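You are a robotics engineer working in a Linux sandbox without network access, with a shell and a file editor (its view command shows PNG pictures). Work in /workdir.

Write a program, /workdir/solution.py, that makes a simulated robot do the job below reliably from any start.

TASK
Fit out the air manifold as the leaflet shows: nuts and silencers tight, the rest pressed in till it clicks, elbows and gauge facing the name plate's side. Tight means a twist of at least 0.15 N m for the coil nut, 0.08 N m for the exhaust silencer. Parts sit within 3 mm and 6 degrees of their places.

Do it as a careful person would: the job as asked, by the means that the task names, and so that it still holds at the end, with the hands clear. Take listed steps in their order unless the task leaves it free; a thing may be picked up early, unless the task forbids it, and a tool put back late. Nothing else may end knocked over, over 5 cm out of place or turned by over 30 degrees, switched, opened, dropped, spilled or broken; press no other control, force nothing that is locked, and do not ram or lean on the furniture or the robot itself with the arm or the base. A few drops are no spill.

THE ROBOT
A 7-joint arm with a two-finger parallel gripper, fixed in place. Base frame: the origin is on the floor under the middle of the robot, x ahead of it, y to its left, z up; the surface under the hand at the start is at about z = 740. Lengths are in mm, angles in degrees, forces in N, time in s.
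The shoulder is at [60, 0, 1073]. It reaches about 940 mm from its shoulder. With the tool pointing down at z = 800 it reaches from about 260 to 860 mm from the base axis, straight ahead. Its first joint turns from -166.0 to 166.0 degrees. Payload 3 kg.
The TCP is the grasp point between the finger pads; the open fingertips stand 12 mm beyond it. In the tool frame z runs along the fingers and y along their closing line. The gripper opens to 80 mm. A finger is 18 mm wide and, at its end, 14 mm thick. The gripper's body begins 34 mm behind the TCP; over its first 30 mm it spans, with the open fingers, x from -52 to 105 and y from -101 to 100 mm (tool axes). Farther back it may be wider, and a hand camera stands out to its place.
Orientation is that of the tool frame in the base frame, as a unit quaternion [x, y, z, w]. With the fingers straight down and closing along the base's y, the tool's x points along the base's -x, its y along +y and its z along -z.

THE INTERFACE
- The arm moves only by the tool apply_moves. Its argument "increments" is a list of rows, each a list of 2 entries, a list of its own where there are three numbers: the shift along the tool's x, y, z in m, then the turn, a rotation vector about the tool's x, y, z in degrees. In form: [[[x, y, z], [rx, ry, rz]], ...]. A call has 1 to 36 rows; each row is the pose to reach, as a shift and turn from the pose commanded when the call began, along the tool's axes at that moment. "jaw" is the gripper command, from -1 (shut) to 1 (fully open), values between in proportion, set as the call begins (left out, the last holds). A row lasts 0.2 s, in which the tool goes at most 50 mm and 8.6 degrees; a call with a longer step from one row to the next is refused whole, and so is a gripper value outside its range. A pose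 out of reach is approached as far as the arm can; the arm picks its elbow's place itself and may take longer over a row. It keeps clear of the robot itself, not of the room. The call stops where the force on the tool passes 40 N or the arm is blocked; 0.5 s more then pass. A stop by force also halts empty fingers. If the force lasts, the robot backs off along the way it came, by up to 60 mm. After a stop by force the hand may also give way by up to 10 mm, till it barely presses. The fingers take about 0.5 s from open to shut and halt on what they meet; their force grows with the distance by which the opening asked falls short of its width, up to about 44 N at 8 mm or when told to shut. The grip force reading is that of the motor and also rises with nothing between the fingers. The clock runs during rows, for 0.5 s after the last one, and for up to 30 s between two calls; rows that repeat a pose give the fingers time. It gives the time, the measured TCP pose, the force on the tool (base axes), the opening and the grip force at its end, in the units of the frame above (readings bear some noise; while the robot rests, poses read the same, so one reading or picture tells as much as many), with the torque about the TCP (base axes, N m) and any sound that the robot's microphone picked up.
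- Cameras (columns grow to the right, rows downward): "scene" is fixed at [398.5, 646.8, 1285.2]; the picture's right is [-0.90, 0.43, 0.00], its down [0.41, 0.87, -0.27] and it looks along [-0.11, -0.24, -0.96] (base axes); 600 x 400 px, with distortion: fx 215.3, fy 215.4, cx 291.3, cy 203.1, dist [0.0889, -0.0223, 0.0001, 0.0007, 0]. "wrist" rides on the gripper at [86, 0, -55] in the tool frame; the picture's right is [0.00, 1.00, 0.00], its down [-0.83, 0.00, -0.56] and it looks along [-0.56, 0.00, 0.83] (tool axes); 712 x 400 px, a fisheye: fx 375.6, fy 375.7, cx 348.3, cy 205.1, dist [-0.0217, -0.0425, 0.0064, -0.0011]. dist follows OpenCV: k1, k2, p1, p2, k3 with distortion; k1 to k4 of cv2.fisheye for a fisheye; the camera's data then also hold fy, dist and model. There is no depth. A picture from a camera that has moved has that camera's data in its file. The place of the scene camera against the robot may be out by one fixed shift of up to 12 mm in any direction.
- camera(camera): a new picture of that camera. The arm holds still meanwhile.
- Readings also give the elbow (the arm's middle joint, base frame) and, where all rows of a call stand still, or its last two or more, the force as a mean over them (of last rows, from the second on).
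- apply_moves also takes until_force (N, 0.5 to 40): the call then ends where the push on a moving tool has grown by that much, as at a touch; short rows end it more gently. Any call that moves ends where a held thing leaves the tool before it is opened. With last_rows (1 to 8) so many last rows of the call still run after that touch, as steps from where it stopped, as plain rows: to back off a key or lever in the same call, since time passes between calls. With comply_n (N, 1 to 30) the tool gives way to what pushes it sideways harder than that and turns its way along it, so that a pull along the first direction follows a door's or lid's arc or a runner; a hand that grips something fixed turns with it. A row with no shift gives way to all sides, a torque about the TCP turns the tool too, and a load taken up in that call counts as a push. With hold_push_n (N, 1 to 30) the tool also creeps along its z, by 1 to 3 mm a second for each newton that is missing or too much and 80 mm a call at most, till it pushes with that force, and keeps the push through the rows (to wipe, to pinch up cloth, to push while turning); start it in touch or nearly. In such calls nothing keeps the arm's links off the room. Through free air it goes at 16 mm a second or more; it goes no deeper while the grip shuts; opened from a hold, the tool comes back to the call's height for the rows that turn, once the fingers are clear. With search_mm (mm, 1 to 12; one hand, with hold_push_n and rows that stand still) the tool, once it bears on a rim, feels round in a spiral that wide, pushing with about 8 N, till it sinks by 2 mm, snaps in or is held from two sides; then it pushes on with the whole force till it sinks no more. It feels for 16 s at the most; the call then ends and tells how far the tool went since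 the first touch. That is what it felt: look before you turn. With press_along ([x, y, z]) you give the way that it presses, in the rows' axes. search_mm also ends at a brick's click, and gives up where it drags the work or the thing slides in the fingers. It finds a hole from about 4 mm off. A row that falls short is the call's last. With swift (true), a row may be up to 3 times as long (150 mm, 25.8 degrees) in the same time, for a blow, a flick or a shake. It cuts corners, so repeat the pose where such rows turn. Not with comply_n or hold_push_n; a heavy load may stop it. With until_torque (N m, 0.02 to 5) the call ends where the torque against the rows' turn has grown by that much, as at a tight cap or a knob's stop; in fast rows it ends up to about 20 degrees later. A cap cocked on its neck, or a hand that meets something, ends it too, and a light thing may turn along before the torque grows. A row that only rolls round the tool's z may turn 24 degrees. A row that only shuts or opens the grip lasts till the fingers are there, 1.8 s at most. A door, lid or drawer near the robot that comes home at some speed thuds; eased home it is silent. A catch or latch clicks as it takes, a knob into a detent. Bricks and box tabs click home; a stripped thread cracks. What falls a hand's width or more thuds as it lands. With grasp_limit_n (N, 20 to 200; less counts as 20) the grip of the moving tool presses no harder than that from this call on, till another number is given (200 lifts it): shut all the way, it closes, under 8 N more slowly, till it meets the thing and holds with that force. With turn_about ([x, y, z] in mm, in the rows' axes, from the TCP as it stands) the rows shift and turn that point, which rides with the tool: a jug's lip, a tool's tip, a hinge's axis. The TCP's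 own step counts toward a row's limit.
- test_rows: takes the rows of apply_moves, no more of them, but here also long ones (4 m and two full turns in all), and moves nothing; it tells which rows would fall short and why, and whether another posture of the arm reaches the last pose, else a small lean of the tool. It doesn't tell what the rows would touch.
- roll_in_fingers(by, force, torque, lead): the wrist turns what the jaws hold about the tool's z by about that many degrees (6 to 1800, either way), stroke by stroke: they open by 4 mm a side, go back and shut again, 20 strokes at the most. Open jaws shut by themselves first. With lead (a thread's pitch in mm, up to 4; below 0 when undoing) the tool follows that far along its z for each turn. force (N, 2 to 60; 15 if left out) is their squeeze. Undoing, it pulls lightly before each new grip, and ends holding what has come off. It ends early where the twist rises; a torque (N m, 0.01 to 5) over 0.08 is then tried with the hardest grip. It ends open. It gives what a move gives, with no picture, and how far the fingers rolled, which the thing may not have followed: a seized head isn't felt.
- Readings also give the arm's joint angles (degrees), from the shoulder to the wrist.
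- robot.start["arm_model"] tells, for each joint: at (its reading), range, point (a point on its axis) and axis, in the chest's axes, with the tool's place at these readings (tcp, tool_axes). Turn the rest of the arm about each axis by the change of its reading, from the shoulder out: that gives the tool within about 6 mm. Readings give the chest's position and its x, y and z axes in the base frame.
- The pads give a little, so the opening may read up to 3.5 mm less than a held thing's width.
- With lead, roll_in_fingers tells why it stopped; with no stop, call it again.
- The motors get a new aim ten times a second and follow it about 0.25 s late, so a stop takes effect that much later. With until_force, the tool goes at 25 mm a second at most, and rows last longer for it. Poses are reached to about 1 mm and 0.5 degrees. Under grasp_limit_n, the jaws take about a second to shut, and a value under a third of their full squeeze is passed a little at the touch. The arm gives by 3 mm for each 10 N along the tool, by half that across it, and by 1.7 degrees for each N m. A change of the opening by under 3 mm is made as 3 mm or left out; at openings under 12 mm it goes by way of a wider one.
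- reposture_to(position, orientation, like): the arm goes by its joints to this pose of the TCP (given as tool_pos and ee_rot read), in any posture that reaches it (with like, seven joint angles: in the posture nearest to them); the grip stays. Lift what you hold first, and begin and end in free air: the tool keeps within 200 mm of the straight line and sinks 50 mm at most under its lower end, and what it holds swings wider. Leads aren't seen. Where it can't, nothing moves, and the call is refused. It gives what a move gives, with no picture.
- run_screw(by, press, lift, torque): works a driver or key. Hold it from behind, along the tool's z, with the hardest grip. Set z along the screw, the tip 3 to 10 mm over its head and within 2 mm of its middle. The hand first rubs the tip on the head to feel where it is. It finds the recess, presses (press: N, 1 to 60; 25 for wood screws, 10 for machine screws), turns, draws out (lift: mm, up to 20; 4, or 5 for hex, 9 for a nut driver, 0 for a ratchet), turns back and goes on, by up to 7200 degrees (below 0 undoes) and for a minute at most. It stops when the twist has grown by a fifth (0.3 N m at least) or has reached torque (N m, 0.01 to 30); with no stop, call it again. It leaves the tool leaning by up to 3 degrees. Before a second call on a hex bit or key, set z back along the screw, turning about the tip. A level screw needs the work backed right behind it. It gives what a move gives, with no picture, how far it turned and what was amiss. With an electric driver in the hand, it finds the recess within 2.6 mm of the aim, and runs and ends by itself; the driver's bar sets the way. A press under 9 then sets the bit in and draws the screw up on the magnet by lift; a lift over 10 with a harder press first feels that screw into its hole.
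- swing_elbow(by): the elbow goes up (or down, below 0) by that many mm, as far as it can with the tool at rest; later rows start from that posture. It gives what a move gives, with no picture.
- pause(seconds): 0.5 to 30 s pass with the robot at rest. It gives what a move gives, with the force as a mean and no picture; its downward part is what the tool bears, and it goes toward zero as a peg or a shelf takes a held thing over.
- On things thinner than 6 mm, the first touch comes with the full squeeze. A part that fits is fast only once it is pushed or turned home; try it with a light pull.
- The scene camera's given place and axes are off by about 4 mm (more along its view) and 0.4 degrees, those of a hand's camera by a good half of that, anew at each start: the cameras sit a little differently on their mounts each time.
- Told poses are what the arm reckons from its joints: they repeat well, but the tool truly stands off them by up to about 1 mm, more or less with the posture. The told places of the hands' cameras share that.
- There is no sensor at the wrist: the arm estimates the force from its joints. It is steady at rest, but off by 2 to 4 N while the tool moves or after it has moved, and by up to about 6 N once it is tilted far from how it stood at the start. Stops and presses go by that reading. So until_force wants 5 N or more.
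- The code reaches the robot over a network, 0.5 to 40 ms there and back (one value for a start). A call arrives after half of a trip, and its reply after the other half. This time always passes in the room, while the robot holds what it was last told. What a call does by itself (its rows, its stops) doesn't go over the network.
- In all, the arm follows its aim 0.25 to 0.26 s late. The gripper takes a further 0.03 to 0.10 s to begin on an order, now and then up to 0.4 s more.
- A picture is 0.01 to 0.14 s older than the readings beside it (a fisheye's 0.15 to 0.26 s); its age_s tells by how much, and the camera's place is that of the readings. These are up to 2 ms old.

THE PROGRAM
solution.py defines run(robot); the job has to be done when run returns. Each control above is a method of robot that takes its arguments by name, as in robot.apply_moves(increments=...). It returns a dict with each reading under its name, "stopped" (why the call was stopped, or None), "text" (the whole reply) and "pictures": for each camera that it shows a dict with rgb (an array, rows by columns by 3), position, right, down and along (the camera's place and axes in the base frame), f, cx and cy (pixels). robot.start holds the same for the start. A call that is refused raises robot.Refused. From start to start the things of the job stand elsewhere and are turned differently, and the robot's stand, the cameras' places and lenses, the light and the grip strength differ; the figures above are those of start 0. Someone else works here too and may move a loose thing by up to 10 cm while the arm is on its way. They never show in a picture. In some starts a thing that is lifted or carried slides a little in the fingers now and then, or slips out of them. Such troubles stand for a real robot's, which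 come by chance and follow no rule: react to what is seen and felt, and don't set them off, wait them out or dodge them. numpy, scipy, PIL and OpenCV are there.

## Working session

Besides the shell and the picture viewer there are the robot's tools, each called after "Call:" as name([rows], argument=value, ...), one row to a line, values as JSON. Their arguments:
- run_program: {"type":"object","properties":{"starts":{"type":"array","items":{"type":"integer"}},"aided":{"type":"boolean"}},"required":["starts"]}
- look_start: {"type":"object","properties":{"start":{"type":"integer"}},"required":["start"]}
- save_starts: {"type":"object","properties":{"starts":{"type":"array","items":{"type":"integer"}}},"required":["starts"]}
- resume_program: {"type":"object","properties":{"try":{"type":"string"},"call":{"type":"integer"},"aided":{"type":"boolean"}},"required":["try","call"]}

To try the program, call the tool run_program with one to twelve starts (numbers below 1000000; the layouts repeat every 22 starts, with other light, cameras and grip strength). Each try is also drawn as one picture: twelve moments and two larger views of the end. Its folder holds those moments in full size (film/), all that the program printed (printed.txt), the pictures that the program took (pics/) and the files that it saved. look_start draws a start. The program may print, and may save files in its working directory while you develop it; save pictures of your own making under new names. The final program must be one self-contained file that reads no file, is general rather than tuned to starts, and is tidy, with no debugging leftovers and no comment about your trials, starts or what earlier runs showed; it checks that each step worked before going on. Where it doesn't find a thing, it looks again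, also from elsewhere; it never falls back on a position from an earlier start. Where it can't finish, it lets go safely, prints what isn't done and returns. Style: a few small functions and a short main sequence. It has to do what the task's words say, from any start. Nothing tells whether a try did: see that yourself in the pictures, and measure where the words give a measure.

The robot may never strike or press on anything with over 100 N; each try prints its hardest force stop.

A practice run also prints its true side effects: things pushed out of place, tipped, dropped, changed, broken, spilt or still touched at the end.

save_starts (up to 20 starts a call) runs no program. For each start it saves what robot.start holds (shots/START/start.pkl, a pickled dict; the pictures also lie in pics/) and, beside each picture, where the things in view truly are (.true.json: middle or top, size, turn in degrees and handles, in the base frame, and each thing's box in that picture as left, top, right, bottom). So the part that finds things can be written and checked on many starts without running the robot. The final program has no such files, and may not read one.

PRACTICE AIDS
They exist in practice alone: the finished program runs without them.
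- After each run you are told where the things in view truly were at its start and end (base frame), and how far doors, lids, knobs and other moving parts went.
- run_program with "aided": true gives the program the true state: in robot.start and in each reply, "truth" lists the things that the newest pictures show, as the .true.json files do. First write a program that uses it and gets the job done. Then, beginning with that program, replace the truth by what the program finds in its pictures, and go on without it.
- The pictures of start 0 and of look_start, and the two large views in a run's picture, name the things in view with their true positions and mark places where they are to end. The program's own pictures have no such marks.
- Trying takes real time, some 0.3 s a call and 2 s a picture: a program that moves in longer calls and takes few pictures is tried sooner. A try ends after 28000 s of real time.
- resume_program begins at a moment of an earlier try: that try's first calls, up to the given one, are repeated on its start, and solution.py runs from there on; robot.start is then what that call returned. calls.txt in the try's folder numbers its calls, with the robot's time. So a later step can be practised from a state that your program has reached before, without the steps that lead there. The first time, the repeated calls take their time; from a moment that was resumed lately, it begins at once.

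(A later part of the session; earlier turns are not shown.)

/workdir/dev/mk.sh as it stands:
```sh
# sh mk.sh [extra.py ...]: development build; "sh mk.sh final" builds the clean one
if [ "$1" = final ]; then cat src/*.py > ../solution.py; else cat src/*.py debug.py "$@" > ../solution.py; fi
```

```bash
cd /workdir/dev && cat src/d_parts.py src/e_arm.py src/f_room.py
```

```text
# ---------------------------------------------------------------- finding the parts

def resting(kind, down, yaw, place):
    """A part that rests with a side down and its middle over a place."""
    axis = np.cross(down, -Z)
    part = Thing(kind, SHAPES[kind], turn(Z, yaw) @ turn(unit(axis) if axis.any() else X, angle_between(np.array(down), -Z)))
    return part.at(pose(place - np.r_[part.centre()[:2], part.corners()[:, 2].min()]) @ part.pose)


def blobs(view, others):
    """Patches of the parts' colours that nothing known explains: the area, and the place on the floor beneath."""
    pixels = view.pixels(2)
    rays, alike = view.rays(pixels), view.likeness(pixels)
    depth, colour = view.trace([thing for thing in others if thing.name in SCENERY], rays)
    bare = np.isinf(view.trace([thing for thing in others if thing.name in SHAPES], rays)[0])
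    depth, rim = np.minimum(depth, 2000), np.ones((5, 5))
    usable = cv2.erode(np.uint8(view.shows(pixels) & bare & (colour < len(COLOURS)) & (depth < 520)), rim) > 0
    expected = np.max([alike[k] * cv2.dilate(np.uint8(colour == k), rim) for k in range(len(COLOURS))], 0)
    for name in ("black", "white", "grey", "brass", "bronze", "red"):
        _, labels = cv2.connectedComponents(np.uint8(usable & (alike[NAMES.index(name)] - expected > 0.3)))
        areas = np.bincount(labels.ravel(), (depth.ravel() * 2 / view.focal[0]) ** 2)
        for k in np.flatnonzero(areas[1:] > 90) + 1:
            blob = labels == k
            floor, ray = view.eye[2] + np.median(depth[blob] * rays[blob, 2]), rays[blob].mean(0)
            if ray[2] < -0.35:
                yield areas[k], np.r_[(view.eye + ray * (floor + 12 - view.eye[2]) / ray[2])[:2], floor]


def guesses(patch, place):
    """The likeliest parts and ways of resting near a place, by their colours alone, each with a weight."""
    found = []
    for kind, (usual, rare) in RESTS.items():
        for weight, rest in [(1.0, rest) for rest in usual] + [(0.9, rest) for rest in rare]:
            scores = np.array([patch.match(resting(kind, rest, yaw, place), 16)[0] for yaw in range(0, 360, 30)])
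            peaks = np.flatnonzero((scores >= np.roll(scores, 1)) & (scores >= np.roll(scores, -1)))
            found += [(scores[k] * weight, weight, kind, rest, 30 * k) for k in peaks[np.argsort(-scores[peaks])][:4]]
    for _, weight, kind, rest, yaw in sorted(found, key=first, reverse=True)[:14]:
        yield weight, max((patch.match(resting(kind, rest, yaw + by, place), 16) for by in range(-18, 19, 6)), key=first)[1]


def wrong_face(view, gauge):
    """Whether a gauge turns its other face to the camera: the dial bears print, the back may be as light but is blank."""
    towards, steps = unit(carry(inv(gauge.pose), view.eye) - 33 * Z)[1], np.arange(-11, 12.0)
    face = np.stack(np.broadcast_arrays(steps, 10 * np.sign(towards), 33 + steps[:, None]), -1)
    grey = sample(view.rgb, view.project(carry(gauge.pose, face))).mean(-1)
    printed = np.median(abs(grey - cv2.GaussianBlur(grey, (0, 0), 2.5))) > 2.2
    return abs(towards) > 0.4 and printed == (towards > 0)


def blur_of(view, part, share):
    return max(norm(part.centre() - view.eye), 200) / max(share, 0.01) ** 2


def make_out(view, place, others, known=None):
    """The part near a place that colours and edges bear out best, if any; a part known to be there counts for more."""
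    patch, verdicts = Patch(view, place + 12 * Z, 50, others), []
    favoured = [(1 + 50 / max(known.blur, 200) + known.doubts ** 2 / 8, known)] if known and np.isfinite(known.blur) else []
    for weight, part in [*favoured, *guesses(patch, place)]:
        spread = (1, 1, 1, 2, 2, 6) if part is known and not part.blur else (2, 2, 0.01, 0.01, 0.01, 6)
        T, agreement = fit([view], part, others, spread, (6, 4, 2, 2))
        gain, share, area = patch.presence(part.at(T))
        edges = len(outline(view, part.at(T), others)[0]) * (agreement - 0.3)
        if part.name == "gauge" and wrong_face(view, part.at(T)):
            weight /= 2
        verdicts.append((weight * (gain * area + 8 * edges), part, T, gain, share))
    _, part, T, gain, share = max(verdicts, key=first)
    if gain < (0.15 if part is known else 0.35) or share < 0.5:
        return None
    part.doubts = known.doubts + (part is not known) * (known.blur < 260) if known else 0
    part.pose, part.blur = T, min(part.blur if part is known else np.inf, blur_of(view, part, share))
    return part


def find_parts(view, others):
    """The parts that a picture shows beside the things already known."""
    parts = []
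    for _, place in sorted(blobs(view, others), key=first, reverse=True):
        if np.isinf(view.trace(parts, unit(place + 12 * Z - view.eye))[0]):
            parts += filter(None, [make_out(view, place, others + parts)])
    return parts


# ---------------------------------------------------------------- the arm

SHOULDER = np.array([60.0, 0.0, 1073.0])
UPPER, FORE = np.array([82.5, 0.0, 316.0]), np.array([-82.5, 0.0, 384.0])
WRIST_OFFSET, TOOL_LENGTH = 88.0, 207.0
LIMITS = np.array([[-164, 164], [-99, 99], [-164, 164], [22, 174], [-164, 164], [-33, 179], [-209, 119]], float)


def links(q):
    """The poses of the forearm's end and of the tool at the joint angles q."""
    elbow = pose(SHOULDER) @ turn(Z, q[0]) @ turn(Y, q[1]) @ turn(Z, q[2]) @ pose(UPPER) @ turn(Y, q[3])
    wrist = elbow @ pose(FORE) @ turn(Z, q[4])
    return wrist, wrist @ turn(Y, q[5]) @ shift(-WRIST_OFFSET) @ turn(Z, q[6]) @ shift(z=TOOL_LENGTH)


def spun(vectors, axis, angles):
    """Each row of vectors turned about the y (1) or z (2) axis by its own angle in radians."""
    i, j = (axis + 1) % 3, (axis + 2) % 3
    out, c, s = np.array(vectors), np.cos(angles), np.sin(angles)
    out[..., i], out[..., j] = c * vectors[..., i] - s * vectors[..., j], s * vectors[..., i] + c * vectors[..., j]
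    return out


def postures(tool):
    """All sets of joint angles that put the tool there, one for each degree of the last joint."""
    q7 = np.radians(np.arange(*LIMITS[6]))
    axes = spun(np.repeat(tool[:3, None, :3], len(q7), 1), 2, q7)
    reach = tool[:3, 3] - TOOL_LENGTH * tool[:3, 2] - SHOULDER + WRIST_OFFSET * axes[..., 0].T
    bend = ((reach ** 2).sum(1) - UPPER @ UPPER - FORE @ FORE) / (2 * norm(UPPER) * norm(FORE))
    q4 = np.radians(angle_between(UPPER, FORE)) + np.arccos(np.clip(bend, -1, 1))
    in_forearm = spun(np.tile(UPPER, (len(q7), 1)), 1, -q4) + FORE
    in_wrist = np.einsum("ni,inj->nj", reach, axes)
    sine = -in_wrist[:, 1] / in_forearm[:, 0]
    ok = np.tile(np.flatnonzero((abs(bend) < 1) & (abs(sine) < 1)), 2)
    q4, q7, q5 = q4[ok], q7[ok], np.arcsin(sine[ok])
    q5[len(ok) // 2:] = np.pi - q5[len(ok) // 2:]
    q6 = np.arctan2(in_forearm[ok, 0] * np.cos(q5), in_forearm[ok, 2]) - np.arctan2(in_wrist[ok, 0], in_wrist[ok, 2])
    R = spun(spun(spun(axes[:, ok], 1, q6), 2, q5), 1, q4)
    q = np.degrees([np.arctan2(R[1, :, 2], R[0, :, 2]), np.arccos(np.clip(R[2, :, 2], -1, 1)),
                    np.arctan2(R[2, :, 1], -R[2, :, 0]), q4, q5, q6, q7]).T
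    q = np.vstack([q, q * (1, -1, 1, 1, 1, 1, 1) + (180, 0, 180, 0, 0, 0, 0)])
    q[:, :6] = wrapped(q[:, :6])
    return q[joint_room(q).min(1) > 3]


def joint_room(q):
    return np.minimum(q - LIMITS[:, 0], LIMITS[:, 1] - q)


def strain(q):
    """How awkward a posture is: near a joint's end, or with the elbow swung aside."""
    return 3 * np.exp(-joint_room(q) / 10).sum(-1) + (q[..., 2] / 40) ** 2 + (q[..., 4] / 120) ** 2


def posture(tool, near=None):
    """The easiest posture for a tool pose, or the one nearest to `near`; None if it is out of reach."""
    q = postures(tool)
    q = q[abs(q[:, 2]) < 75]
    if not len(q):
        return None
    return q[np.argmin(strain(q) + (0 if near is None else (((q - near) / 15) ** 2).sum(1)))]


def hand_pose(place, azimuth, lean=0.0):
    """Fingers down with the camera looking towards `azimuth`; a positive lean lowers the camera."""
    return pose(place) @ turn(Z, azimuth) @ turn(Y, 180 - lean)


class Trouble(Exception):
    """A step that did not work out."""


class Slip(Trouble):
    """A part that has left the fingers."""


class Arm:
    """The robot's controls, in terms of poses. `tool` is the measured pose, `aim` the commanded one."""

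    def __init__(self, robot):
        self.robot, self.heard = robot, ""
        self.held = None  # a part, with its pose in the tool's frame
        self.note(robot.start)

    def note(self, reply, aim=None):
        self.tool = pose(reply["tool_pos"], Rotation.from_quat(reply["ee_rot"]).as_matrix())
        followed = aim is not None and not reply.get("stopped") and norm(twist_between(aim, self.tool)) < 2.5
        self.aim = aim if followed else self.tool
        self.joints, self.gap = np.array(reply["joint angles"]), reply["finger_gap"]
        self.heard += "".join(line for line in reply.get("text", "").splitlines() if line.startswith("heard"))
        if self.held and self.gap < 4:
            raise Slip(f"the {self.held.name} slipped out of the fingers")
        return reply

    def follow(self, stations, **options):
        """Goes through these poses, a row each."""
        rows = [twist_between(np.eye(4), inv(self.aim) @ T) for T in stations]
        return self.robot.apply_moves(increments=[[(r[:3] / 1000).tolist(), r[3:].tolist()] for r in rows], **options)

    def move(self, goal, step=30.0, still=0, **options):
        """Goes straight to a pose; tells whether nothing stopped it."""
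        twist = twist_between(self.aim, goal)
        count = min(int(max(norm(twist[:3]) / step, norm(twist[3:]) / 8)) + 1, 36 - still)
        stations = [nudged(self.aim, twist * (k + 1) / count) for k in range(count)] + [goal] * still
        return not self.note(self.follow(stations, **options), goal)["stopped"]

    def swing(self, joints):
        """Goes to a posture by the joints, in stages that stay close to the even way there; by rows if one is refused."""
        count = int(abs((joints - self.joints) / (60, 60, 60, 60, 80, 80, 170)).max()) + 1
        for q in np.linspace(self.joints, joints, count + 1)[1:]:
            T = links(q)[1]
            try:
                arrived = not self.note(self.robot.reposture_to(
                    position=T[:3, 3].tolist(), orientation=Rotation.from_matrix(T[:3, :3]).as_quat().tolist(),
                    like=q.tolist()), T)["stopped"]
            except self.robot.Refused:
                arrived = all(self.move(links(step)[1], step=15) for step in spaced(self.joints, q, 20)[1:])
            if not arrived:
                raise Trouble("the arm was stopped on its way")

    def grip(self, opening):
        self.move(self.aim, jaw=min(opening, 80) / 40 - 1)

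    def push(self, force, wiggle=False, **options):
        """Presses straight down, giving way to what has led the tool aside; a wiggle works a part past an edge."""
        middle = pose(np.r_[self.tool[:2, 3], self.aim[2, 3]], self.aim[:3, :3])
        circles = [nudged(middle, min(1.4, 3 - a / 5.5) * np.r_[np.cos(a), np.sin(a), 0, np.cos(a), np.sin(a), np.sin(0.7 * a)])
                   for a in np.arange(0, 16.5, 0.75) if wiggle]
        stations = [self.aim] * 8 if "search_mm" in options else circles + [middle] * 8
        self.note(self.follow(stations, hold_push_n=force, press_along=(-self.aim[2, :3]).tolist(), **options), middle)

    def picture(self):
        self.note(self.robot.pause(seconds=0.5), self.aim)
        return self.robot.camera(camera="wrist")["pictures"]["wrist"]


# ---------------------------------------------------------------- keeping clear

def spaced(a, b, step):
    return np.linspace(a, b, int(np.abs(np.subtract(b, a)).max() / step) + 2)


def shell(step, *levels):
    """Points (x, y, z, radius) over a piece of the hand; each level is a rectangle (z, x0, x1, y0, y1)."""
    return np.array([(x, y, z, 0) for a, b in zip(levels, levels[1:]) for z, x0, x1, y0, y1 in spaced(a, b, step)
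                     for x in spaced(x0, x1, step) for y in spaced(y0, y1, step)
                     if z == levels[0][0] or x in (x0, x1) or y in (y0, y1)])


FINGER_POINTS = shell(5, (12, -9, 9, 0, 14.5), (-6, -9, 9, 0, 16.5), (-21, -10, 10, 5, 26), (-34, -10, 10, 10, 26))
HAND_POINTS = np.vstack([shell(8, (-34, -17, 17, -102, 102), (-55, -25, 25, -102, 102), (-110, -25, 25, -102, 102)),
                         shell(8, (-47, -52, -25, -17, 17), (-85, -52, -25, -17, 17)),
                         shell(8, (-52, 75, 110, -16, 16), (-85, 25, 110, -16, 16)),
                         [(0, 0, z, 47) for z in range(-150, -291, -35)], [(0, -60, -150, 35)]])
ARM_POINTS = np.array([(0, 0, 0, 55), (0, -80, 0, 55)] + [(0, -80, z, 45) for z in (-60, -120, -180)]
                      + [(0, 0, z, 60) for z in (-240, -300, -384)], float)
FACES = np.array([turn(Z, a)[:3, 0] for a in range(0, 360, 30)] + [Z, LEAFLET_SLOPE[:3, 2]])
SURROUNDINGS = [box("room", (-1500, 1500), (360, 1500), (-100, 1500), step=999),
                box("room", (-1500, -610), (-350, 360), (-100, 60), step=999),
                box("room", (610, 1500), (-350, 360), (-100, 60), step=999)]


class Room:
    """Things as upright prisms, so that whatever is clear of them can go straight up."""

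    def __init__(self, things):
        planes, self.costs = [], {}
        for thing in things:
            level = thing.pose[:3, np.argmin(abs(thing.pose[2, :3]).round(1))]
            faces = FACES @ turn(Z, heading(level))[:3, :3].T
            planes += [np.c_[faces, -(carry(thing.pose, solid.corners) @ faces.T).max(0)]
                       for solid in thing.solids if np.ptp(solid.corners, axis=0).min() > 1]
        self.planes = np.array(planes)

    def distances(self, points):
        """For each prism that may be near, how far each of these points (x, y, z, radius) is from it."""
        low, high = (points[:, :3] - points[:, 3:]).min(0), (points[:, :3] + points[:, 3:]).max(0)
        normals, offsets = self.planes[..., :3], self.planes[..., 3]
        near = self.planes[(np.minimum(normals * low, normals * high).sum(2) + offsets).max(1) < 130]
        return (near[..., :3] @ points[:, :3].T + near[..., 3:]).max(1) - points[:, 3]

    def gaps(self, joints, opening, load=None):
        """How far the arm in a posture stays from the table and from each thing near it."""
        wrist, tool = links(joints)
        finger = FINGER_POINTS + (0, opening / 2, 0, 0)
        local = [HAND_POINTS, finger, finger * (1, -1, 1, 1)] + ([] if load is None else [np.pad(load, ((0, 0), (0, 1)))])
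        points = np.vstack([np.c_[carry(T, p[:, :3]), p[:, 3]] for T, p in ((tool, np.vstack(local)), (wrist, ARM_POINTS))])
        height = points[:, 2] - points[:, 3] - TABLE_TOP
        return np.r_[height.min(), self.distances(points).min(1)]

    def cost(self, tool, opening):
        """How awkward and how cramped a tool pose is; infinite if it can't be had."""
        key = (tool.round(2) + 0.0).tobytes(), opening
        if key not in self.costs:
            q = posture(tool)
            gaps = np.zeros(1) if q is None else self.gaps(q, opening)
            self.costs[key] = strain(q) + 6 * np.exp(-gaps / 3).sum() if gaps.min() > 1 else np.inf
        return self.costs[key]

    def is_open(self, joints, opening, load=None, margin=15):
        """Whether the arm may swing through a posture: well off all things, and above any part lying unseen."""
        gaps = self.gaps(joints, opening, load)
        return gaps.min() > margin and gaps[0] > 23 + margin

    def open_above(self, joints, level, opening, load=None):
        """The lowest open posture with the tool straight above where it is at these joint angles, from a level on."""
        tool = links(joints)[1]
        for rise in np.arange(max(level - tool[2, 3], 0), 400, 10):
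            q = joints if rise < 5 else posture(raised(tool, rise), joints)
            if q is not None and self.is_open(q, opening, load, 15 if rise < 5 else 20):
                return q
        raise Trouble("there is no room above the hand")

    def way(self, joints, goal, opening, load):
        """Postures to swing through from above the arm's place to above another posture, as low as is safe."""
        for retract, level in product((False, True), (0, 850, 890, 940)):
            ends = [self.open_above(q, level, opening, load) for q in (joints, goal)]
            homes = [np.r_[heading(links(q)[1][:3, 3] - SHOULDER), 0, 0, 128, 0, 52, q[6]] for q in ends]
            way = [ends[0], *(homes if retract else ()), ends[1]]
            if all(self.is_open(q, opening, load) for a, b in zip(way, way[1:]) for q in spaced(a, b, 2)):
                return way
        raise Trouble("there is no free way for the arm")
```

```bash
cd /workdir/dev && cat src/g_plan.py src/h_bench.py
```

```text
# ---------------------------------------------------------------- planning

# Where a part may be pinched: the middle of the pads, the closing line, the width there, and a cost.
PINCHES = {
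    "silencer": [((0, 0, 23), Y, 15, 0)],
    "coil": [((0, 0, 22), X, 28, 0), ((0, 0, 26), Y, 30, 2)],
    "nut": [((0, 0, 11), Y, 22.6, 0)],
    "plug": [((0, 0, 18), X, 26, 0), ((0, 2.5, 15), Y, 31, 5), ((0, 0, 9), Z, 34, 5)],
    "elbow": [((0, -3, 17), X, 14, 0), ((0, -8, 16), Y, 30, 5)],
    "cap": [((0, 0, 12), Y, 14, 0), ((0, 0, 16), Y, 14, 2)],
    "gauge": [((0, 0, 36), Y, 20, 0), ((0, 0, 33), X, 40.5, 5)],
}
# How far above the table a fingertip may end and still hold a lying part.
BITES = {"silencer": 6.5, "coil": 20, "nut": 9, "plug": 21, "elbow": 5.5, "cap": 5.5, "gauge": 15}
ROUND = ("silencer", "nut", "cap")
RACKS = {"silencer": ("rack", THREAD_HOLES), "plug": ("plug rack", PEG_HOLES), "elbow": ("rack", STEM_HOLES),
         "cap": ("rack", STEM_HOLES), "gauge": ("rack", STEM_HOLES)}
ROUTES = (("block",), ("rack", "block"), ("table", "block"), ("table", "rack", "block"))
ASIDE = ("aside",)
PLAY, RELEASE = 10, 5  # by how much the jaws are wider than a part as they come to it, and as they leave it
TWISTS = {"silencer": 0.12, "nut": 0.22}  # in N m, half as much again as is asked for
STROKE = 80


@dataclass
class Move:
    """One pick and place: the part goes from `source` to `goal`; `grasp` is the tool's pose in the part's frame."""
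    cost: float
    part: Thing
    source: np.ndarray
    grasp: np.ndarray
    width: float
    goal: np.ndarray
    host: Thing


def alike(kind, T):
    """The poses of a part that can't be told from T."""
    return [T @ turn(Z, yaw) for yaw in range(0, 360, 10)] if kind in ROUND and abs(T[2, 2]) > 0.9 else [T]


def free_spots(room, table, near):
    """A few open places on the table within easy reach."""
    spots = carry(table.pose, [(x, y, 0) for x in range(-500, 501, 20) for y in range(-270, 271, 20)])
    openness = np.minimum(room.distances(np.pad(spots, ((0, 0), (0, 1)))).min(0), 100)
    strays = np.maximum(abs(norm((spots - SHOULDER)[:, :2], axis=1) - 560) - 100, 0)
    chosen = []
    for k in np.argsort(0.08 * norm(spots - near, axis=1) + 0.4 * strays - openness):
        if len(chosen) < 4 and openness[k] > 42 and all(norm(spots[k] - other) > 70 for other in chosen):
            chosen.append(spots[k])
    return chosen


def lowest_tip(tool, y):
    return carry(tool, [(-9, y, 12), (9, y, 12)])[:, 2].min()


def square_grips(part, leans):
    """Tool poses that pinch a part as listed, each with its cost, the part's pose that it counts on, and the width."""
    floor = part.corners()[:, 2].min()
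    for source, (centre, axis, width, cost) in product(alike(part.name, part.pose), PINCHES[part.name]):
        closing = source[:3, :3] @ axis
        for side, lean in product((90, -90), leans) if abs(closing[2]) < 0.2 else ():
            tool = hand_pose(carry(source, centre), heading(closing) + side, lean) @ shift(z=-3)
            yield raised(tool, max(0, floor + 2 - lowest_tip(tool, 0))), cost + (lean / 60) ** 2, source, width


def skewed_grips(part):
    """Like square_grips, but from any side and even tipped; the part turns in the jaws, so they only serve to move it."""
    points = carry(part.pose, np.vstack([s.edges[:, 0] for s in part.solids]))
    middle, floor = points.mean(0), points[:, 2].min()
    for tip, lean, azimuth, bite in product((0, 6, -6, 12, -12, 20, -20), (0, -10, 10, -20, 20, -30, 30, -40, -50),
                                            range(0, 360, 10), (0.6, 1)):
        along, across, _ = ((points - middle) @ turn(Z, azimuth)[:3, :3]).T
        swath = across[abs(along) < 14]
        width, centre = np.ptp(swath) + abs(tip) / 4, carry(turn(Z, azimuth), (0, swath.min() + np.ptp(swath) / 2, 0))
        tool = hand_pose(middle + centre, azimuth, lean) @ turn(X, tip) @ shift(z=-3)
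        upper = max(lowest_tip(tool, width / 2), lowest_tip(tool, -width / 2))
        if width + PLAY < 80:
            cost = width / 10 + abs(tip) / 3 + 2 * bite + (lean / 60) ** 2
            yield raised(tool, floor + bite * BITES[part.name] - upper), cost, part.pose, width


class Planner:
    """Finds how to get one part to its seat: straight, by standing it up in a rack, or by laying it elsewhere first."""

    def __init__(self, part, seat, room, scenery, whim):
        self.kind, self.room, self.whim = part.name, room, whim
        rack, holes = RACKS.get(self.kind, ("rack", ()))
        holes = [T for T in (scenery[rack].pose @ shift(*at) for at in holes)
                 if room.distances(np.array([[*T[:3, 3] + 20 * Z, 0]])).min() > 12]
        spots = free_spots(room, scenery["table"], part.centre())
        rests = RESTS[self.kind][0] + (SIDES if self.kind == "coil" else [])
        self.hosts = {"block": scenery["block"], "rack": scenery[rack], "table": scenery["table"], "aside": scenery["table"]}
        self.goals = {
            "block": [(0, T) for T in alike(self.kind, seat)],
            "rack": [(0, T @ turn(Z, yaw)) for T in holes for yaw in range(0, 360, 15)],
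            "table": [(drop / 2, raised(resting(self.kind, rest, yaw, spot).pose, drop))
                      for spot, rest, yaw, drop in product(spots, rests, range(0, 360, 30), (0, 12))],
            "aside": [(0, resting(self.kind, -part.pose[2, :3], yaw, spot).pose) for spot, yaw in product(spots, range(0, 360, 30))],
        }

    def grasps(self, part, stage):
        """The ways to grip a part for a stage: cost, the part's pose, the grasp, the width, and the goals it may serve."""
        upright = stage == "block" and self.kind != "coil"
        steepness = 0.995 if upright else 0.85 if stage == "block" else 0.33
        grips = skewed_grips(part) if stage == "aside" else square_grips(part, (0,) if upright else range(-60, 31, 5))
        ups = np.reshape([goal[2, :3] for _, goal in self.goals[stage]], (-1, 3))
        for tool, cost, source, width in grips:
            grasp = inv(source) @ tool
            serves = ups @ grasp[:3, 2] < -steepness
            if serves.any() and np.isfinite(self.room.cost(tool, width + PLAY)):
                yield cost + self.room.cost(tool, width + PLAY), source, grasp, width, serves

    def placing(self, tool, width, stage):
        """The cost of setting the part down from a tool pose, and of turning it there if it is screwed."""
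        if stage == "block" and self.kind in TWISTS:
            return max(self.room.cost(tool @ turn(Z, angle), width + PLAY) for angle in range(-20, STROKE + 21, 20))
        return self.room.cost(tool, width + RELEASE)

    def moves(self, part, stage):
        """The best move to each goal of a stage, the cheapest first."""
        grasps, moves = {}, []
        for grasp in sorted(islice(self.grasps(part, stage), 400), key=first):
            grasps.setdefault((grasp[2].round(1) + 0.0).tobytes(), grasp)
        for k, (extra, goal) in enumerate(self.goals[stage]):
            options = (Move(cost + extra + self.placing(goal @ grasp, width, stage) + self.whim(),
                            part, source, grasp, width, goal, self.hosts[stage])
                       for cost, source, grasp, width, serves in grasps.values() if serves[k])
            moves += sorted(islice((move for move in options if np.isfinite(move.cost)), 4), key=cost_of)[:1]
        return sorted(moves, key=cost_of)

    def first_move(self, part, route):
        """The move that begins a route, if all of the route can be done."""
        return next((move for move in self.moves(part, route[0])[:60]
                     if len(route) == 1 or self.first_move(part.at(move.goal), route[1:])), None)


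# ---------------------------------------------------------------- knowing the bench

COUNTS = Counter(silencer=2, coil=3, nut=3, plug=3, elbow=3, cap=3, gauge=1)
SLABS = {"block": ((268, 84), 34), "rack": ((220, 130), 20), "plug rack": ((190, 50), 16)}


def sweep(arm, offset):
    """Pictures of the whole table from high up, along two arcs."""
    pictures = []
    arm.move(raised(arm.aim, max(980 - arm.aim[2, 3], 0)))
    for radius, lean, azimuths in ((400, -20, range(110, -51, -32)), (560, 0, range(-45, 112, 26))):
        for azimuth in np.add(azimuths, offset):
            tool = hand_pose(carry(pose(SHOULDER) @ turn(Z, azimuth), (radius, 0, 30)), azimuth, lean)
            arm.swing(posture(tool @ pose(-MOUNT[:3, 3])))
            pictures.append(arm.picture())
    return pictures


def find_table(views):
    """The table, with its y pointing away from the robot, and the room that the leaflet takes on it."""
    table, sheet = (Thing(name, SCENERY[name], np.eye(4)) for name in ("table", "leaflet"))
    table.pose = find_slab(views, table, (1200, 700), TABLE_TOP, [])
    table.pose = table.pose @ turn(Z, 180 * (table.pose[:2, 1] @ table.pose[:2, 3] < 0))
    table.pose, _ = fit(views, table, [], (20, 20, 0.01, 0.01, 0.01, 2), (12, 8, 5, 3))
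    sheet.pose, agreement = fit(views, sheet.at(find_leaflet(views, table)), [], (10, 10, 0.01, 0.01, 0.01, 3), (8, 5, 3))
    if agreement < 0.1:
        raise Trouble("the leaflet was not found")
    return {"table": table, "leaflet": replace(sheet, solids=SCENERY["leaflet's room"])}


def find_fixture(views, name, scenery):
    """The block or a rack, roughly, by its colour."""
    slab, (size, height) = Thing(name, SCENERY[name], np.eye(4)), SLABS[name]
    others = [thing for thing in scenery.values() if thing.name not in (name, "table")]
    return slab.at(find_slab(views, slab, size, TABLE_TOP + height, others, scenery["table"]))


def fit_fixture(views, slab, others, fix=None):
    """The exact pose of the block or a rack, turned the right way round by its holes."""
    fits = [fit(views, slab.at(slab.pose @ turn(Z, yaw)), others, (5, 5, 0.01, 0.01, 0.01, 3), (16, 10, 5, 3, 2), fix=fix)
            for yaw in (0, 180)]
    T, agreement = max(fits, key=itemgetter(1))
    if agreement < 0.3:
        raise Trouble(f"the {slab.name} was not found")
    return T


class Bench:
    """What is known of the things on the table, and the ways to look at them and to move among them."""

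    def __init__(self, arm):
        self.arm, self.fix, self.tint = arm, np.eye(4), None
        self.scenery, self.fitted, self.loose = {}, [], []
        self.spots = self.doubt = None  # places on the table, and how badly each needs a look
        self.chance = np.random.default_rng(0)

    def things(self, but=None):
        return [thing for thing in [*self.scenery.values(), *self.fitted, *self.loose] if thing is not but]

    def room(self, but=None):
        return Room(self.things(but) + [Thing("room", SURROUNDINGS, self.scenery["table"].pose)])

    def travel(self, goal, opening=None):
        """Lifts the hand clear, sets the jaws, swings it over and lowers it to a pose."""
        arm, room, joints = self.arm, self.room(), posture(goal)
        if joints is None:
            raise Trouble("a place is out of reach")
        for _ in range(6):
            way = room.way(arm.joints, joints, opening or arm.gap, arm.held and arm.held.corners())
            if way[0] is arm.joints:
                break
            self.go_straight(raised(arm.aim, links(way[0])[1][2, 3] - arm.aim[2, 3]), step=20)
        if opening and abs(opening - arm.gap) > 3:
            arm.grip(opening)
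        for joints in way[1:]:
            arm.swing(joints)
        self.go_straight(goal, step=10, until_force=10)

    def go_straight(self, goal, **options):
        if norm(twist_between(self.arm.aim, goal)) > 1 and not self.arm.move(goal, **options):
            raise Trouble("the hand met something")

    def look(self):
        return View(self.arm.picture(), self.arm.gap, self.fix, self.tint)

    def look_down_at(self, place, distance=200, azimuth=None):
        """A picture of a place from above, if wished with the camera looking towards an azimuth."""
        room, options = self.room(), []
        for az, lean, far in product(range(0, 360, 20), (-34, -20, -5, 10), (0, 50, 100)):
            tool = hand_pose(place, az, lean) @ pose(-MOUNT[:3, 3] - (distance + far) * MOUNT[:3, 2])
            wish = 0 if azimuth is None else (wrapped(az - azimuth) / 30) ** 2
            q = posture(tool)
            if q is not None:
                options.append((strain(q) + wish + ((lean + 30) / 25) ** 2 + far / 25, tool, q))
        for _, tool, q in sorted(options, key=first):
            if room.is_open(q, 80, margin=22):
                self.travel(tool, 80)
                return self.look()
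        raise Trouble("a place can't be looked at")

    def survey(self, offset):
        """Finds the scenery and the parts."""
        pictures = sweep(self.arm, offset)
        self.tint = table_shade(np.vstack([p["rgb"][::4, ::4] for p in pictures]), (0.14, 0.05),
                                (0.12, 0.1, 0.08, 0.06, 0.05, 0.04, 0.04, 0.04))[:2]
        views = [View(picture, self.arm.gap, self.fix, self.tint) for picture in pictures]
        self.scenery = find_table(views)
        for name in SLABS:
            self.scenery[name] = find_fixture(views, name, self.scenery)
        views = self.calibrate(views)
        views = [self.locate("rack"), self.locate("plug rack")] + views
        spots = carry(self.scenery["table"].pose, [(x, y, 10) for x in range(-560, 561, 35) for y in range(-315, 316, 35)])
        free = self.room().distances(np.pad(spots + 40 * Z, ((0, 0), (0, 1)))).min(0) > 0
        self.spots = spots[free & (norm(spots - SHOULDER, axis=1) < 1020)]
        self.doubt = np.ones(len(self.spots))
        for view in views:
            self.take_stock(view)
        self.search(12)

    def calibrate(self, views):
        """Looks at the block from all sides, and fits both its pose and the camera's seat; gives all views so far."""
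        rough = self.scenery["block"].pose
        close = [self.look_down_at(carry(rough, (x, 0, 0)), 170, heading(rough[:, 0]) + yaw)
                 for x, yaw in ((-60, 0), (0, 90), (60, 180), (0, 270))]
        block = self.scenery["block"] = find_fixture(close, "block", self.scenery)
        block.pose = fit_fixture(close, block, self.things(block), self.fix)
        block.pose, _ = fit(close + views, block, self.things(block), (3, 3, 0.3, 0.02, 0.02, 1), (12, 6, 3, 2, 2), fix=self.fix)
        self.fix = inv(close[0].told) @ close[0].camera
        return close + views

    def locate(self, name):
        """Fits the pose of a rack or the block in a picture from above, which it gives."""
        slab = self.scenery[name]
        view = self.look_down_at(slab.pose[:3, 3], 230)
        self.shift_fixture(slab, find_fixture([view], name, self.scenery).pose)
        self.shift_fixture(slab, fit_fixture([view], slab, self.things(slab)))
        slab.blur = 0
        return view

    def shift_fixture(self, slab, T):
        for part in self.fitted if slab.name == "block" else ():
            part.pose = T @ inv(slab.pose) @ part.pose
        slab.pose = T

    def suspect(self, place):
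        """Notes that a part may lie unseen about a place."""
        self.doubt += 3 * np.exp(-(norm((self.spots - place)[:, :2], axis=1) / 130) ** 2)

    def take_stock(self, view, target=None):
        """Brings the loose parts up to date with a picture: drops those that are gone, adds new and clearer ones."""
        for part in list(self.loose):
            gain, share = presence(view, part, self.things(part))
            blur = blur_of(view, part, share)
            if part is target or share > 0.6 and (blur < 0.8 * part.blur or blur < 450 and gain < 0.4):
                self.loose.remove(part)
                floor = part.centre()
                floor[2] = max(floor[2] - trace(floor, self.scenery.values(), -Z)[0], TABLE_TOP)
                self.loose += filter(None, [make_out(view, floor, self.things(), part)])
                if part not in self.loose:
                    self.suspect(floor)
        self.loose += find_parts(view, self.things())
        ranges = norm(self.spots - view.eye, axis=1)
        seen = view.shows(view.project(self.spots))
        seen &= view.trace(self.things(), (self.spots - view.eye) / ranges[:, None])[0] > ranges - 45
        self.doubt[seen] = np.minimum(self.doubt, (ranges / 550) ** 2)[seen]

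    def missing(self):
        return COUNTS - Counter(part.name for part in self.fitted + self.loose)

    def search(self, looks):
        """Looks where a look is most needed, till all the parts are known."""
        for _ in range(looks):
            if not self.missing():
                return
            nearness = np.exp(-(norm(self.spots[:, None] - self.spots, axis=2) / 70) ** 2)
            k = np.argmax(nearness @ self.doubt ** 2)
            self.doubt = self.doubt * (1 - 0.8 * nearness[k]) + 0.02
            self.take_stock(self.look_down_at(self.spots[k], 230, self.chance.uniform(0, 360)))
```

```bash
cd /workdir/dev && cat src/i_job.py
```

```text
# ---------------------------------------------------------------- choosing the next move

# The leaflet's steps: each part and its seat on the block.
STEPS = ([("silencer", shift(*at)) for at in EXHAUSTS]
         + [("coil", shift(*at)) for at in STEMS]
         + [("nut", shift(*at, 32)) for at in STEMS]
         + [("plug", shift(x, y + 31, 14)) for x, y in STEMS]
         + [("elbow", shift(*at)) for at in PORTS[0:6:2]]
         + [("cap", shift(*at)) for at in PORTS[1:6:2]]
         + [("gauge", shift(*PORTS[6]))])


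def is_urgent(bench, part):
    """Whether a part lies on the block, or so near it that the hand will hardly get at it when its turn comes."""
    block, last = bench.scenery["block"], max(k for k, (kind, _) in enumerate(STEPS) if kind == part.name)
    offset = abs(carry(inv(block.pose), part.centre())[:2])
    if (offset < (134, 42)).all() or (offset > (220, 170)).any():
        return offset[0] < 134 and offset[1] < 42
    room = Room([*bench.scenery.values()] + [Thing(kind, SHAPES[kind], block.pose @ seat) for kind, seat in STEPS[:last]])
    grips = ((posture(tool), width) for tool, _, _, width in islice(skewed_grips(part), 650))
    return last > len(bench.fitted) and not any(q is not None and room.gaps(q, w + PLAY)[1:].min() > 8 for q, w in grips)


def best_move(bench, kind, seat, whim):
    """The first move of the shortest route for any part of a kind; but what is or will be in the way goes first."""
    parts = [part for part in bench.loose if part.name == kind]
    urgent = [part for part in bench.loose if whim < 5 and is_urgent(bench, part)]
    near = [other for other in bench.loose if any(0 < norm(other.centre() - part.centre()) < 130 for part in parts)]
    planners = {part: Planner(part, seat, bench.room(part), bench.scenery, lambda: whim * bench.chance.random())
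                for part in parts + urgent + near}
    for candidates, route in [*product([[part for part in urgent if part in parts]], ROUTES), (urgent, ASIDE),
                              *product([parts], ROUTES), (parts, ASIDE), (near, ASIDE)]:
        moves = list(filter(None, (planners[part].first_move(part, route) for part in candidates)))
        if moves:
            return min(moves, key=lambda move: move.cost + min(move.part.blur, 600) / 30)
    return None


def next_move(bench, kind, seat, whim):
    """The best next move, planned on a close look at the part that it moves; `whim` lets chance into the choice."""
    for _ in range(8):
        if all(part.name != kind for part in bench.loose):
            bench.search(20)
        parts = [part for part in bench.loose if part.name == kind]
        move = best_move(bench, kind, bench.scenery["block"].pose @ seat, whim)
        doubtful = move.part if move else max(parts, key=attrgetter("blur"), default=None)
        if not doubtful or doubtful.blur <= 260:
            break
        bench.take_stock(bench.look_down_at(doubtful.centre()), doubtful)
        doubtful.blur = min(doubtful.blur, 260)
    if not move:
        raise Trouble(f"no {kind} can be brought to its seat" if parts else f"no {kind} was found")
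    return move


# ---------------------------------------------------------------- handling the parts

# How far above its seat a part meets the rim of its hole, and where it comes to bear before it is made fast.
ENTRY = {"silencer": (5, 4.3), "coil": (41, 0), "nut": (9, 7.5), "plug": (8, 6),
         "elbow": (14, 1.6), "cap": (14, 1.6), "gauge": (14, 1.6)}
PITCH = 1.2


def bearing(move):
    return ENTRY[move.part.name][1] if move.host.name == "block" else 0


def take(bench, move):
    """Checks from just above that the part still lies there, and grips it."""
    arm, part, planned = bench.arm, move.part, move.source @ move.grasp
    before, opening = part.pose, min(move.width + 40, 80)
    bench.travel(links(bench.room().open_above(posture(planned), planned[2, 3] + 35, opening))[1], opening)
    bench.take_stock(bench.look(), part)
    if part not in bench.loose:
        raise Trouble(f"the {part.name} does not lie as it did")
    source = part.pose @ inv(before) @ move.source
    tool = pose((source @ move.grasp)[:3, 3], planned[:3, :3])
    if part.name not in ROUND or abs(source[2, 2]) < 0.9:
        tool = nudged(tool, twist_between(move.source, source) * (0, 0, 0, 0, 0, 1))
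    if np.isinf(bench.room(part).cost(tool, move.width + PLAY)):
        raise Trouble(f"there is no room to grip the {part.name}")
    arm.move(raised(tool, arm.aim[2, 3] - tool[2, 3]), jaw=(move.width + PLAY) / 40 - 1)
    part.blur = np.inf
    if not arm.move(tool, step=5, until_force=7) and arm.tool[2, 3] > tool[2, 3] + 4:
        raise Trouble(f"the hand met something on its way to the {part.name}")
    arm.grip(0)
    if arm.gap < 5 or move.host.name != "table" and not -4 < arm.gap - move.width < 2:
        arm.grip(move.width + PLAY)
        raise Trouble(f"the {part.name} was not gripped as meant")
    bench.loose.remove(part)
    arm.held = part.at(inv(nudged(tool, twist_between(tool, arm.tool) * (1, 1, 1, 0, 0, 0))) @ source)


# How a part may have shifted in the fingers: how far it slid, how freely it turned, and how unlikely that is.
SHIFTS = ((0, 0.3, 0), (0, 3, 0.08), (4, 3, 0.22), (-4, 3, 0.22), (8, 3, 0.32))


def sight(bench, move):
    """Sees from just above how the part sits in the fingers and where its hole lies."""
    view, host, held, fits = bench.look(), move.host, bench.arm.held, []
    end_on = unit(view.eye - view.tool[:3, 3])[2] > 0.9
    for slide, tilt, odds in SHIFTS[:1] if end_on else SHIFTS:
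        T, agreement = fit([view], held.at(raised(view.tool @ held.pose, -slide)), bench.things(),
                           (1.5, 0.5, 1, 0.5, tilt, 0.5), (6, 4, 2, 2), view.tool[:3, :3])
        fits.append((agreement - odds, agreement, T))
    _, agreement, T = max(fits, key=first)
    if agreement < 0.2:
        raise Trouble(f"the {held.name} does not sit in the fingers as meant")
    held.pose = inv(view.tool) @ T
    riders = bench.fitted if host.name == "block" else []
    others = [thing for thing in bench.things(host) if thing not in riders] + [held.at(T)]
    seen, agreement = fit([view], host.joined(riders), others, (1.5, 1.5, 0.7, 0.05, 0.05, 0.4), (6, 4, 2, 2))
    if agreement < 0.2:
        host.blur = np.inf
        raise Trouble(f"the {host.name} is not where it was")
    move.goal = seen @ inv(host.pose) @ move.goal
    bench.shift_fixture(host, seen)


def height(arm, move):
    """How far the held part is above its goal."""
    return (arm.tool @ arm.held.pose - move.goal)[2, 3]


def insert(bench, move):
    """Lowers the held part into its hole, feeling round for it if it bears on the rim."""
    arm, rim = bench.arm, ENTRY[move.part.name][0]
    bench.travel(raised(move.goal @ inv(arm.held.pose), rim + 10))
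    sight(bench, move)
    tool = move.goal @ inv(arm.held.pose)
    if np.isinf(bench.room().cost(raised(tool, 2), arm.gap)):
        raise Trouble(f"there is no room to set the {move.part.name} in")
    arm.move(raised(tool, rim + 5), still=1)
    arm.heard = ""
    arm.move(raised(tool, -2 if move.host.name == "block" else 0), step=3, until_force=6)
    for way in ({"search_mm": 5}, {"wiggle": True}, None):
        if height(arm, move) < bearing(move) + 3.5:
            return
        if way is None:
            raise Trouble(f"the {move.part.name} did not go into its hole")
        arm.push(10, **way)


def press_home(arm, move):
    for force in (18, 26, 30, 30, 30):
        if height(arm, move) > 3.5:
            arm.push(13, wiggle=True)
        arm.push(force)
        if "snap" in arm.heard or "click" in arm.heard:
            return
    raise Trouble(f"the {move.part.name} did not click")


def screw_tight(arm, move):
    """Turns stroke by stroke till the twist is reached, with the hand following the part down its thread."""
    kind, seated = move.part.name, move.goal @ inv(arm.held.pose)
    seated = hand_pose(np.r_[move.goal[:2, 3], seated[2, 3]], heading(-seated[:3, 0]))
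    arm.held = None
    for stroke in range(1, 60):
        reply = arm.note(arm.robot.roll_in_fingers(by=STROKE, force=45, lead=PITCH, torque=TWISTS[kind]))
        if "rose to the torque" in reply["text"]:
            return
        if arm.gap < move.width:
            break
        arm.move(raised(seated, max(bearing(move) - stroke * STROKE / 360 * PITCH, 0)))
    raise Trouble(f"the {kind} did not take its thread")


def let_go(arm, width):
    """Opens the jaws a little and lifts the hand straight off."""
    arm.held = None
    if arm.gap < width + 3:
        arm.grip(width + RELEASE)
    arm.move(raised(arm.aim, 45), step=10)


def seat_part(bench, move):
    """Puts the held part on the block, makes it fast, and checks in a picture that it sits there."""
    arm, kind = bench.arm, move.part.name
    insert(bench, move)
    if kind in TWISTS:
        screw_tight(arm, move)
    elif kind != "coil":
        press_home(arm, move)
    let_go(arm, move.width)
    view, part = bench.look(), move.part.at(move.goal)
    part.pose, _ = fit([view], part, bench.things(), (0.5, 0.5, 3, 1, 1, 5), (6, 4, 2, 2))
    if presence(view, part, bench.things())[0] < 0.15:
        raise Trouble(f"the {kind} is not in its seat")
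    bench.fitted.append(part.at(move.goal))


def stand_in_rack(bench, move):
    insert(bench, move)
    bench.loose.append(replace(move.part, pose=move.goal, blur=0, doubts=0))
    let_go(bench.arm, move.width)


def lay_down(bench, tool):
    """Sets the held part on the table from a tool pose."""
    arm = bench.arm
    bench.travel(raised(tool, 15))
    arm.move(tool, step=3, until_force=6)
    bench.loose.append(arm.held.at(arm.tool @ arm.held.pose))
    let_go(arm, arm.gap)


def free_the_hand(bench):
    """Lays a part that is still held down where there is room."""
    arm = bench.arm
    if arm.held and arm.gap >= 4:
        room, part = bench.room(), arm.held.at(arm.tool @ arm.held.pose)
        tools = [resting(part.name, -part.pose[2, :3], yaw, spot + drop * Z).pose @ inv(arm.held.pose) for drop in (1, 8, 16, 30)
                 for spot in free_spots(room, bench.scenery["table"], part.centre()) for yaw in range(0, 360, 30)]
        lay_down(bench, min(tools, key=lambda T: room.cost(T, arm.gap + RELEASE) + T[2, 3] / 2 + bench.chance.random()))
    arm.held = None


def recover(bench, move):
    """Makes up for what went wrong in the last move, if anything: frees the hand and finds what has gone astray."""
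    free_the_hand(bench)
    if move and move.part.name in bench.missing():
        bench.suspect(bench.arm.tool[:3, 3])
        if move.host.name != "table" and norm((bench.arm.tool - move.goal @ move.grasp)[:2, 3]) < 10:
            part = replace(move.part, pose=raised(move.goal, bearing(move)), blur=0)
            bench.loose.append(part)
            bench.take_stock(bench.look_down_at(part.centre()), part)
    for name in SLABS:
        if bench.scenery[name].blur:
            bench.locate(name)
    bench.search(6)


# ---------------------------------------------------------------- the job

def get_bearings(bench):
    for offset in (0, 13):
        try:
            return bench.survey(offset)
        except Trouble as trouble:
            print(f"Looking again: {trouble}.")
    raise Trouble("the bench could not be made out")


def fit_part(bench, kind, seat):
    """Brings a part of a kind to a seat, move by move, looking and planning anew after each move and each mishap."""
    move, whim = None, 0
    while whim < 12:
        try:
            recover(bench, move)
            move = next_move(bench, kind, seat, whim)
            take(bench, move)
            if move.host.name == "block":
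                return seat_part(bench, move)
            if move.host.name == "table":
                lay_down(bench, move.goal @ inv(bench.arm.held.pose))
            else:
                stand_in_rack(bench, move)
            whim += 0.3
        except (Trouble, bench.arm.robot.Refused) as trouble:
            print(f"Trying again: {trouble}.")
            whim += 0.3 if isinstance(trouble, Slip) else 1
    raise Trouble(f"the {kind} could not be fitted")


def withdraw(bench):
    try:
        free_the_hand(bench)
    except (Trouble, bench.arm.robot.Refused) as trouble:
        print(f"Letting go here: {trouble}.")
        let_go(bench.arm, bench.arm.gap)
    bench.arm.move(raised(bench.arm.aim, 80))


def run(robot):
    bench = Bench(Arm(robot))
    try:
        get_bearings(bench)
        for kind, seat in STEPS:
            fit_part(bench, kind, seat)
        print("The manifold is fitted out.")
    except (Trouble, robot.Refused) as trouble:
        print(f"Stopped: {trouble}. Not fitted: {', '.join(kind for kind, _ in STEPS[len(bench.fitted):])}.")
    withdraw(bench)
```

```bash
cd /workdir/dev && sh mk.sh && python -c "import ast;ast.parse(open('../solution.py').read())" && wc -l ../solution.py
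```

```text
1456 ../solution.py
```

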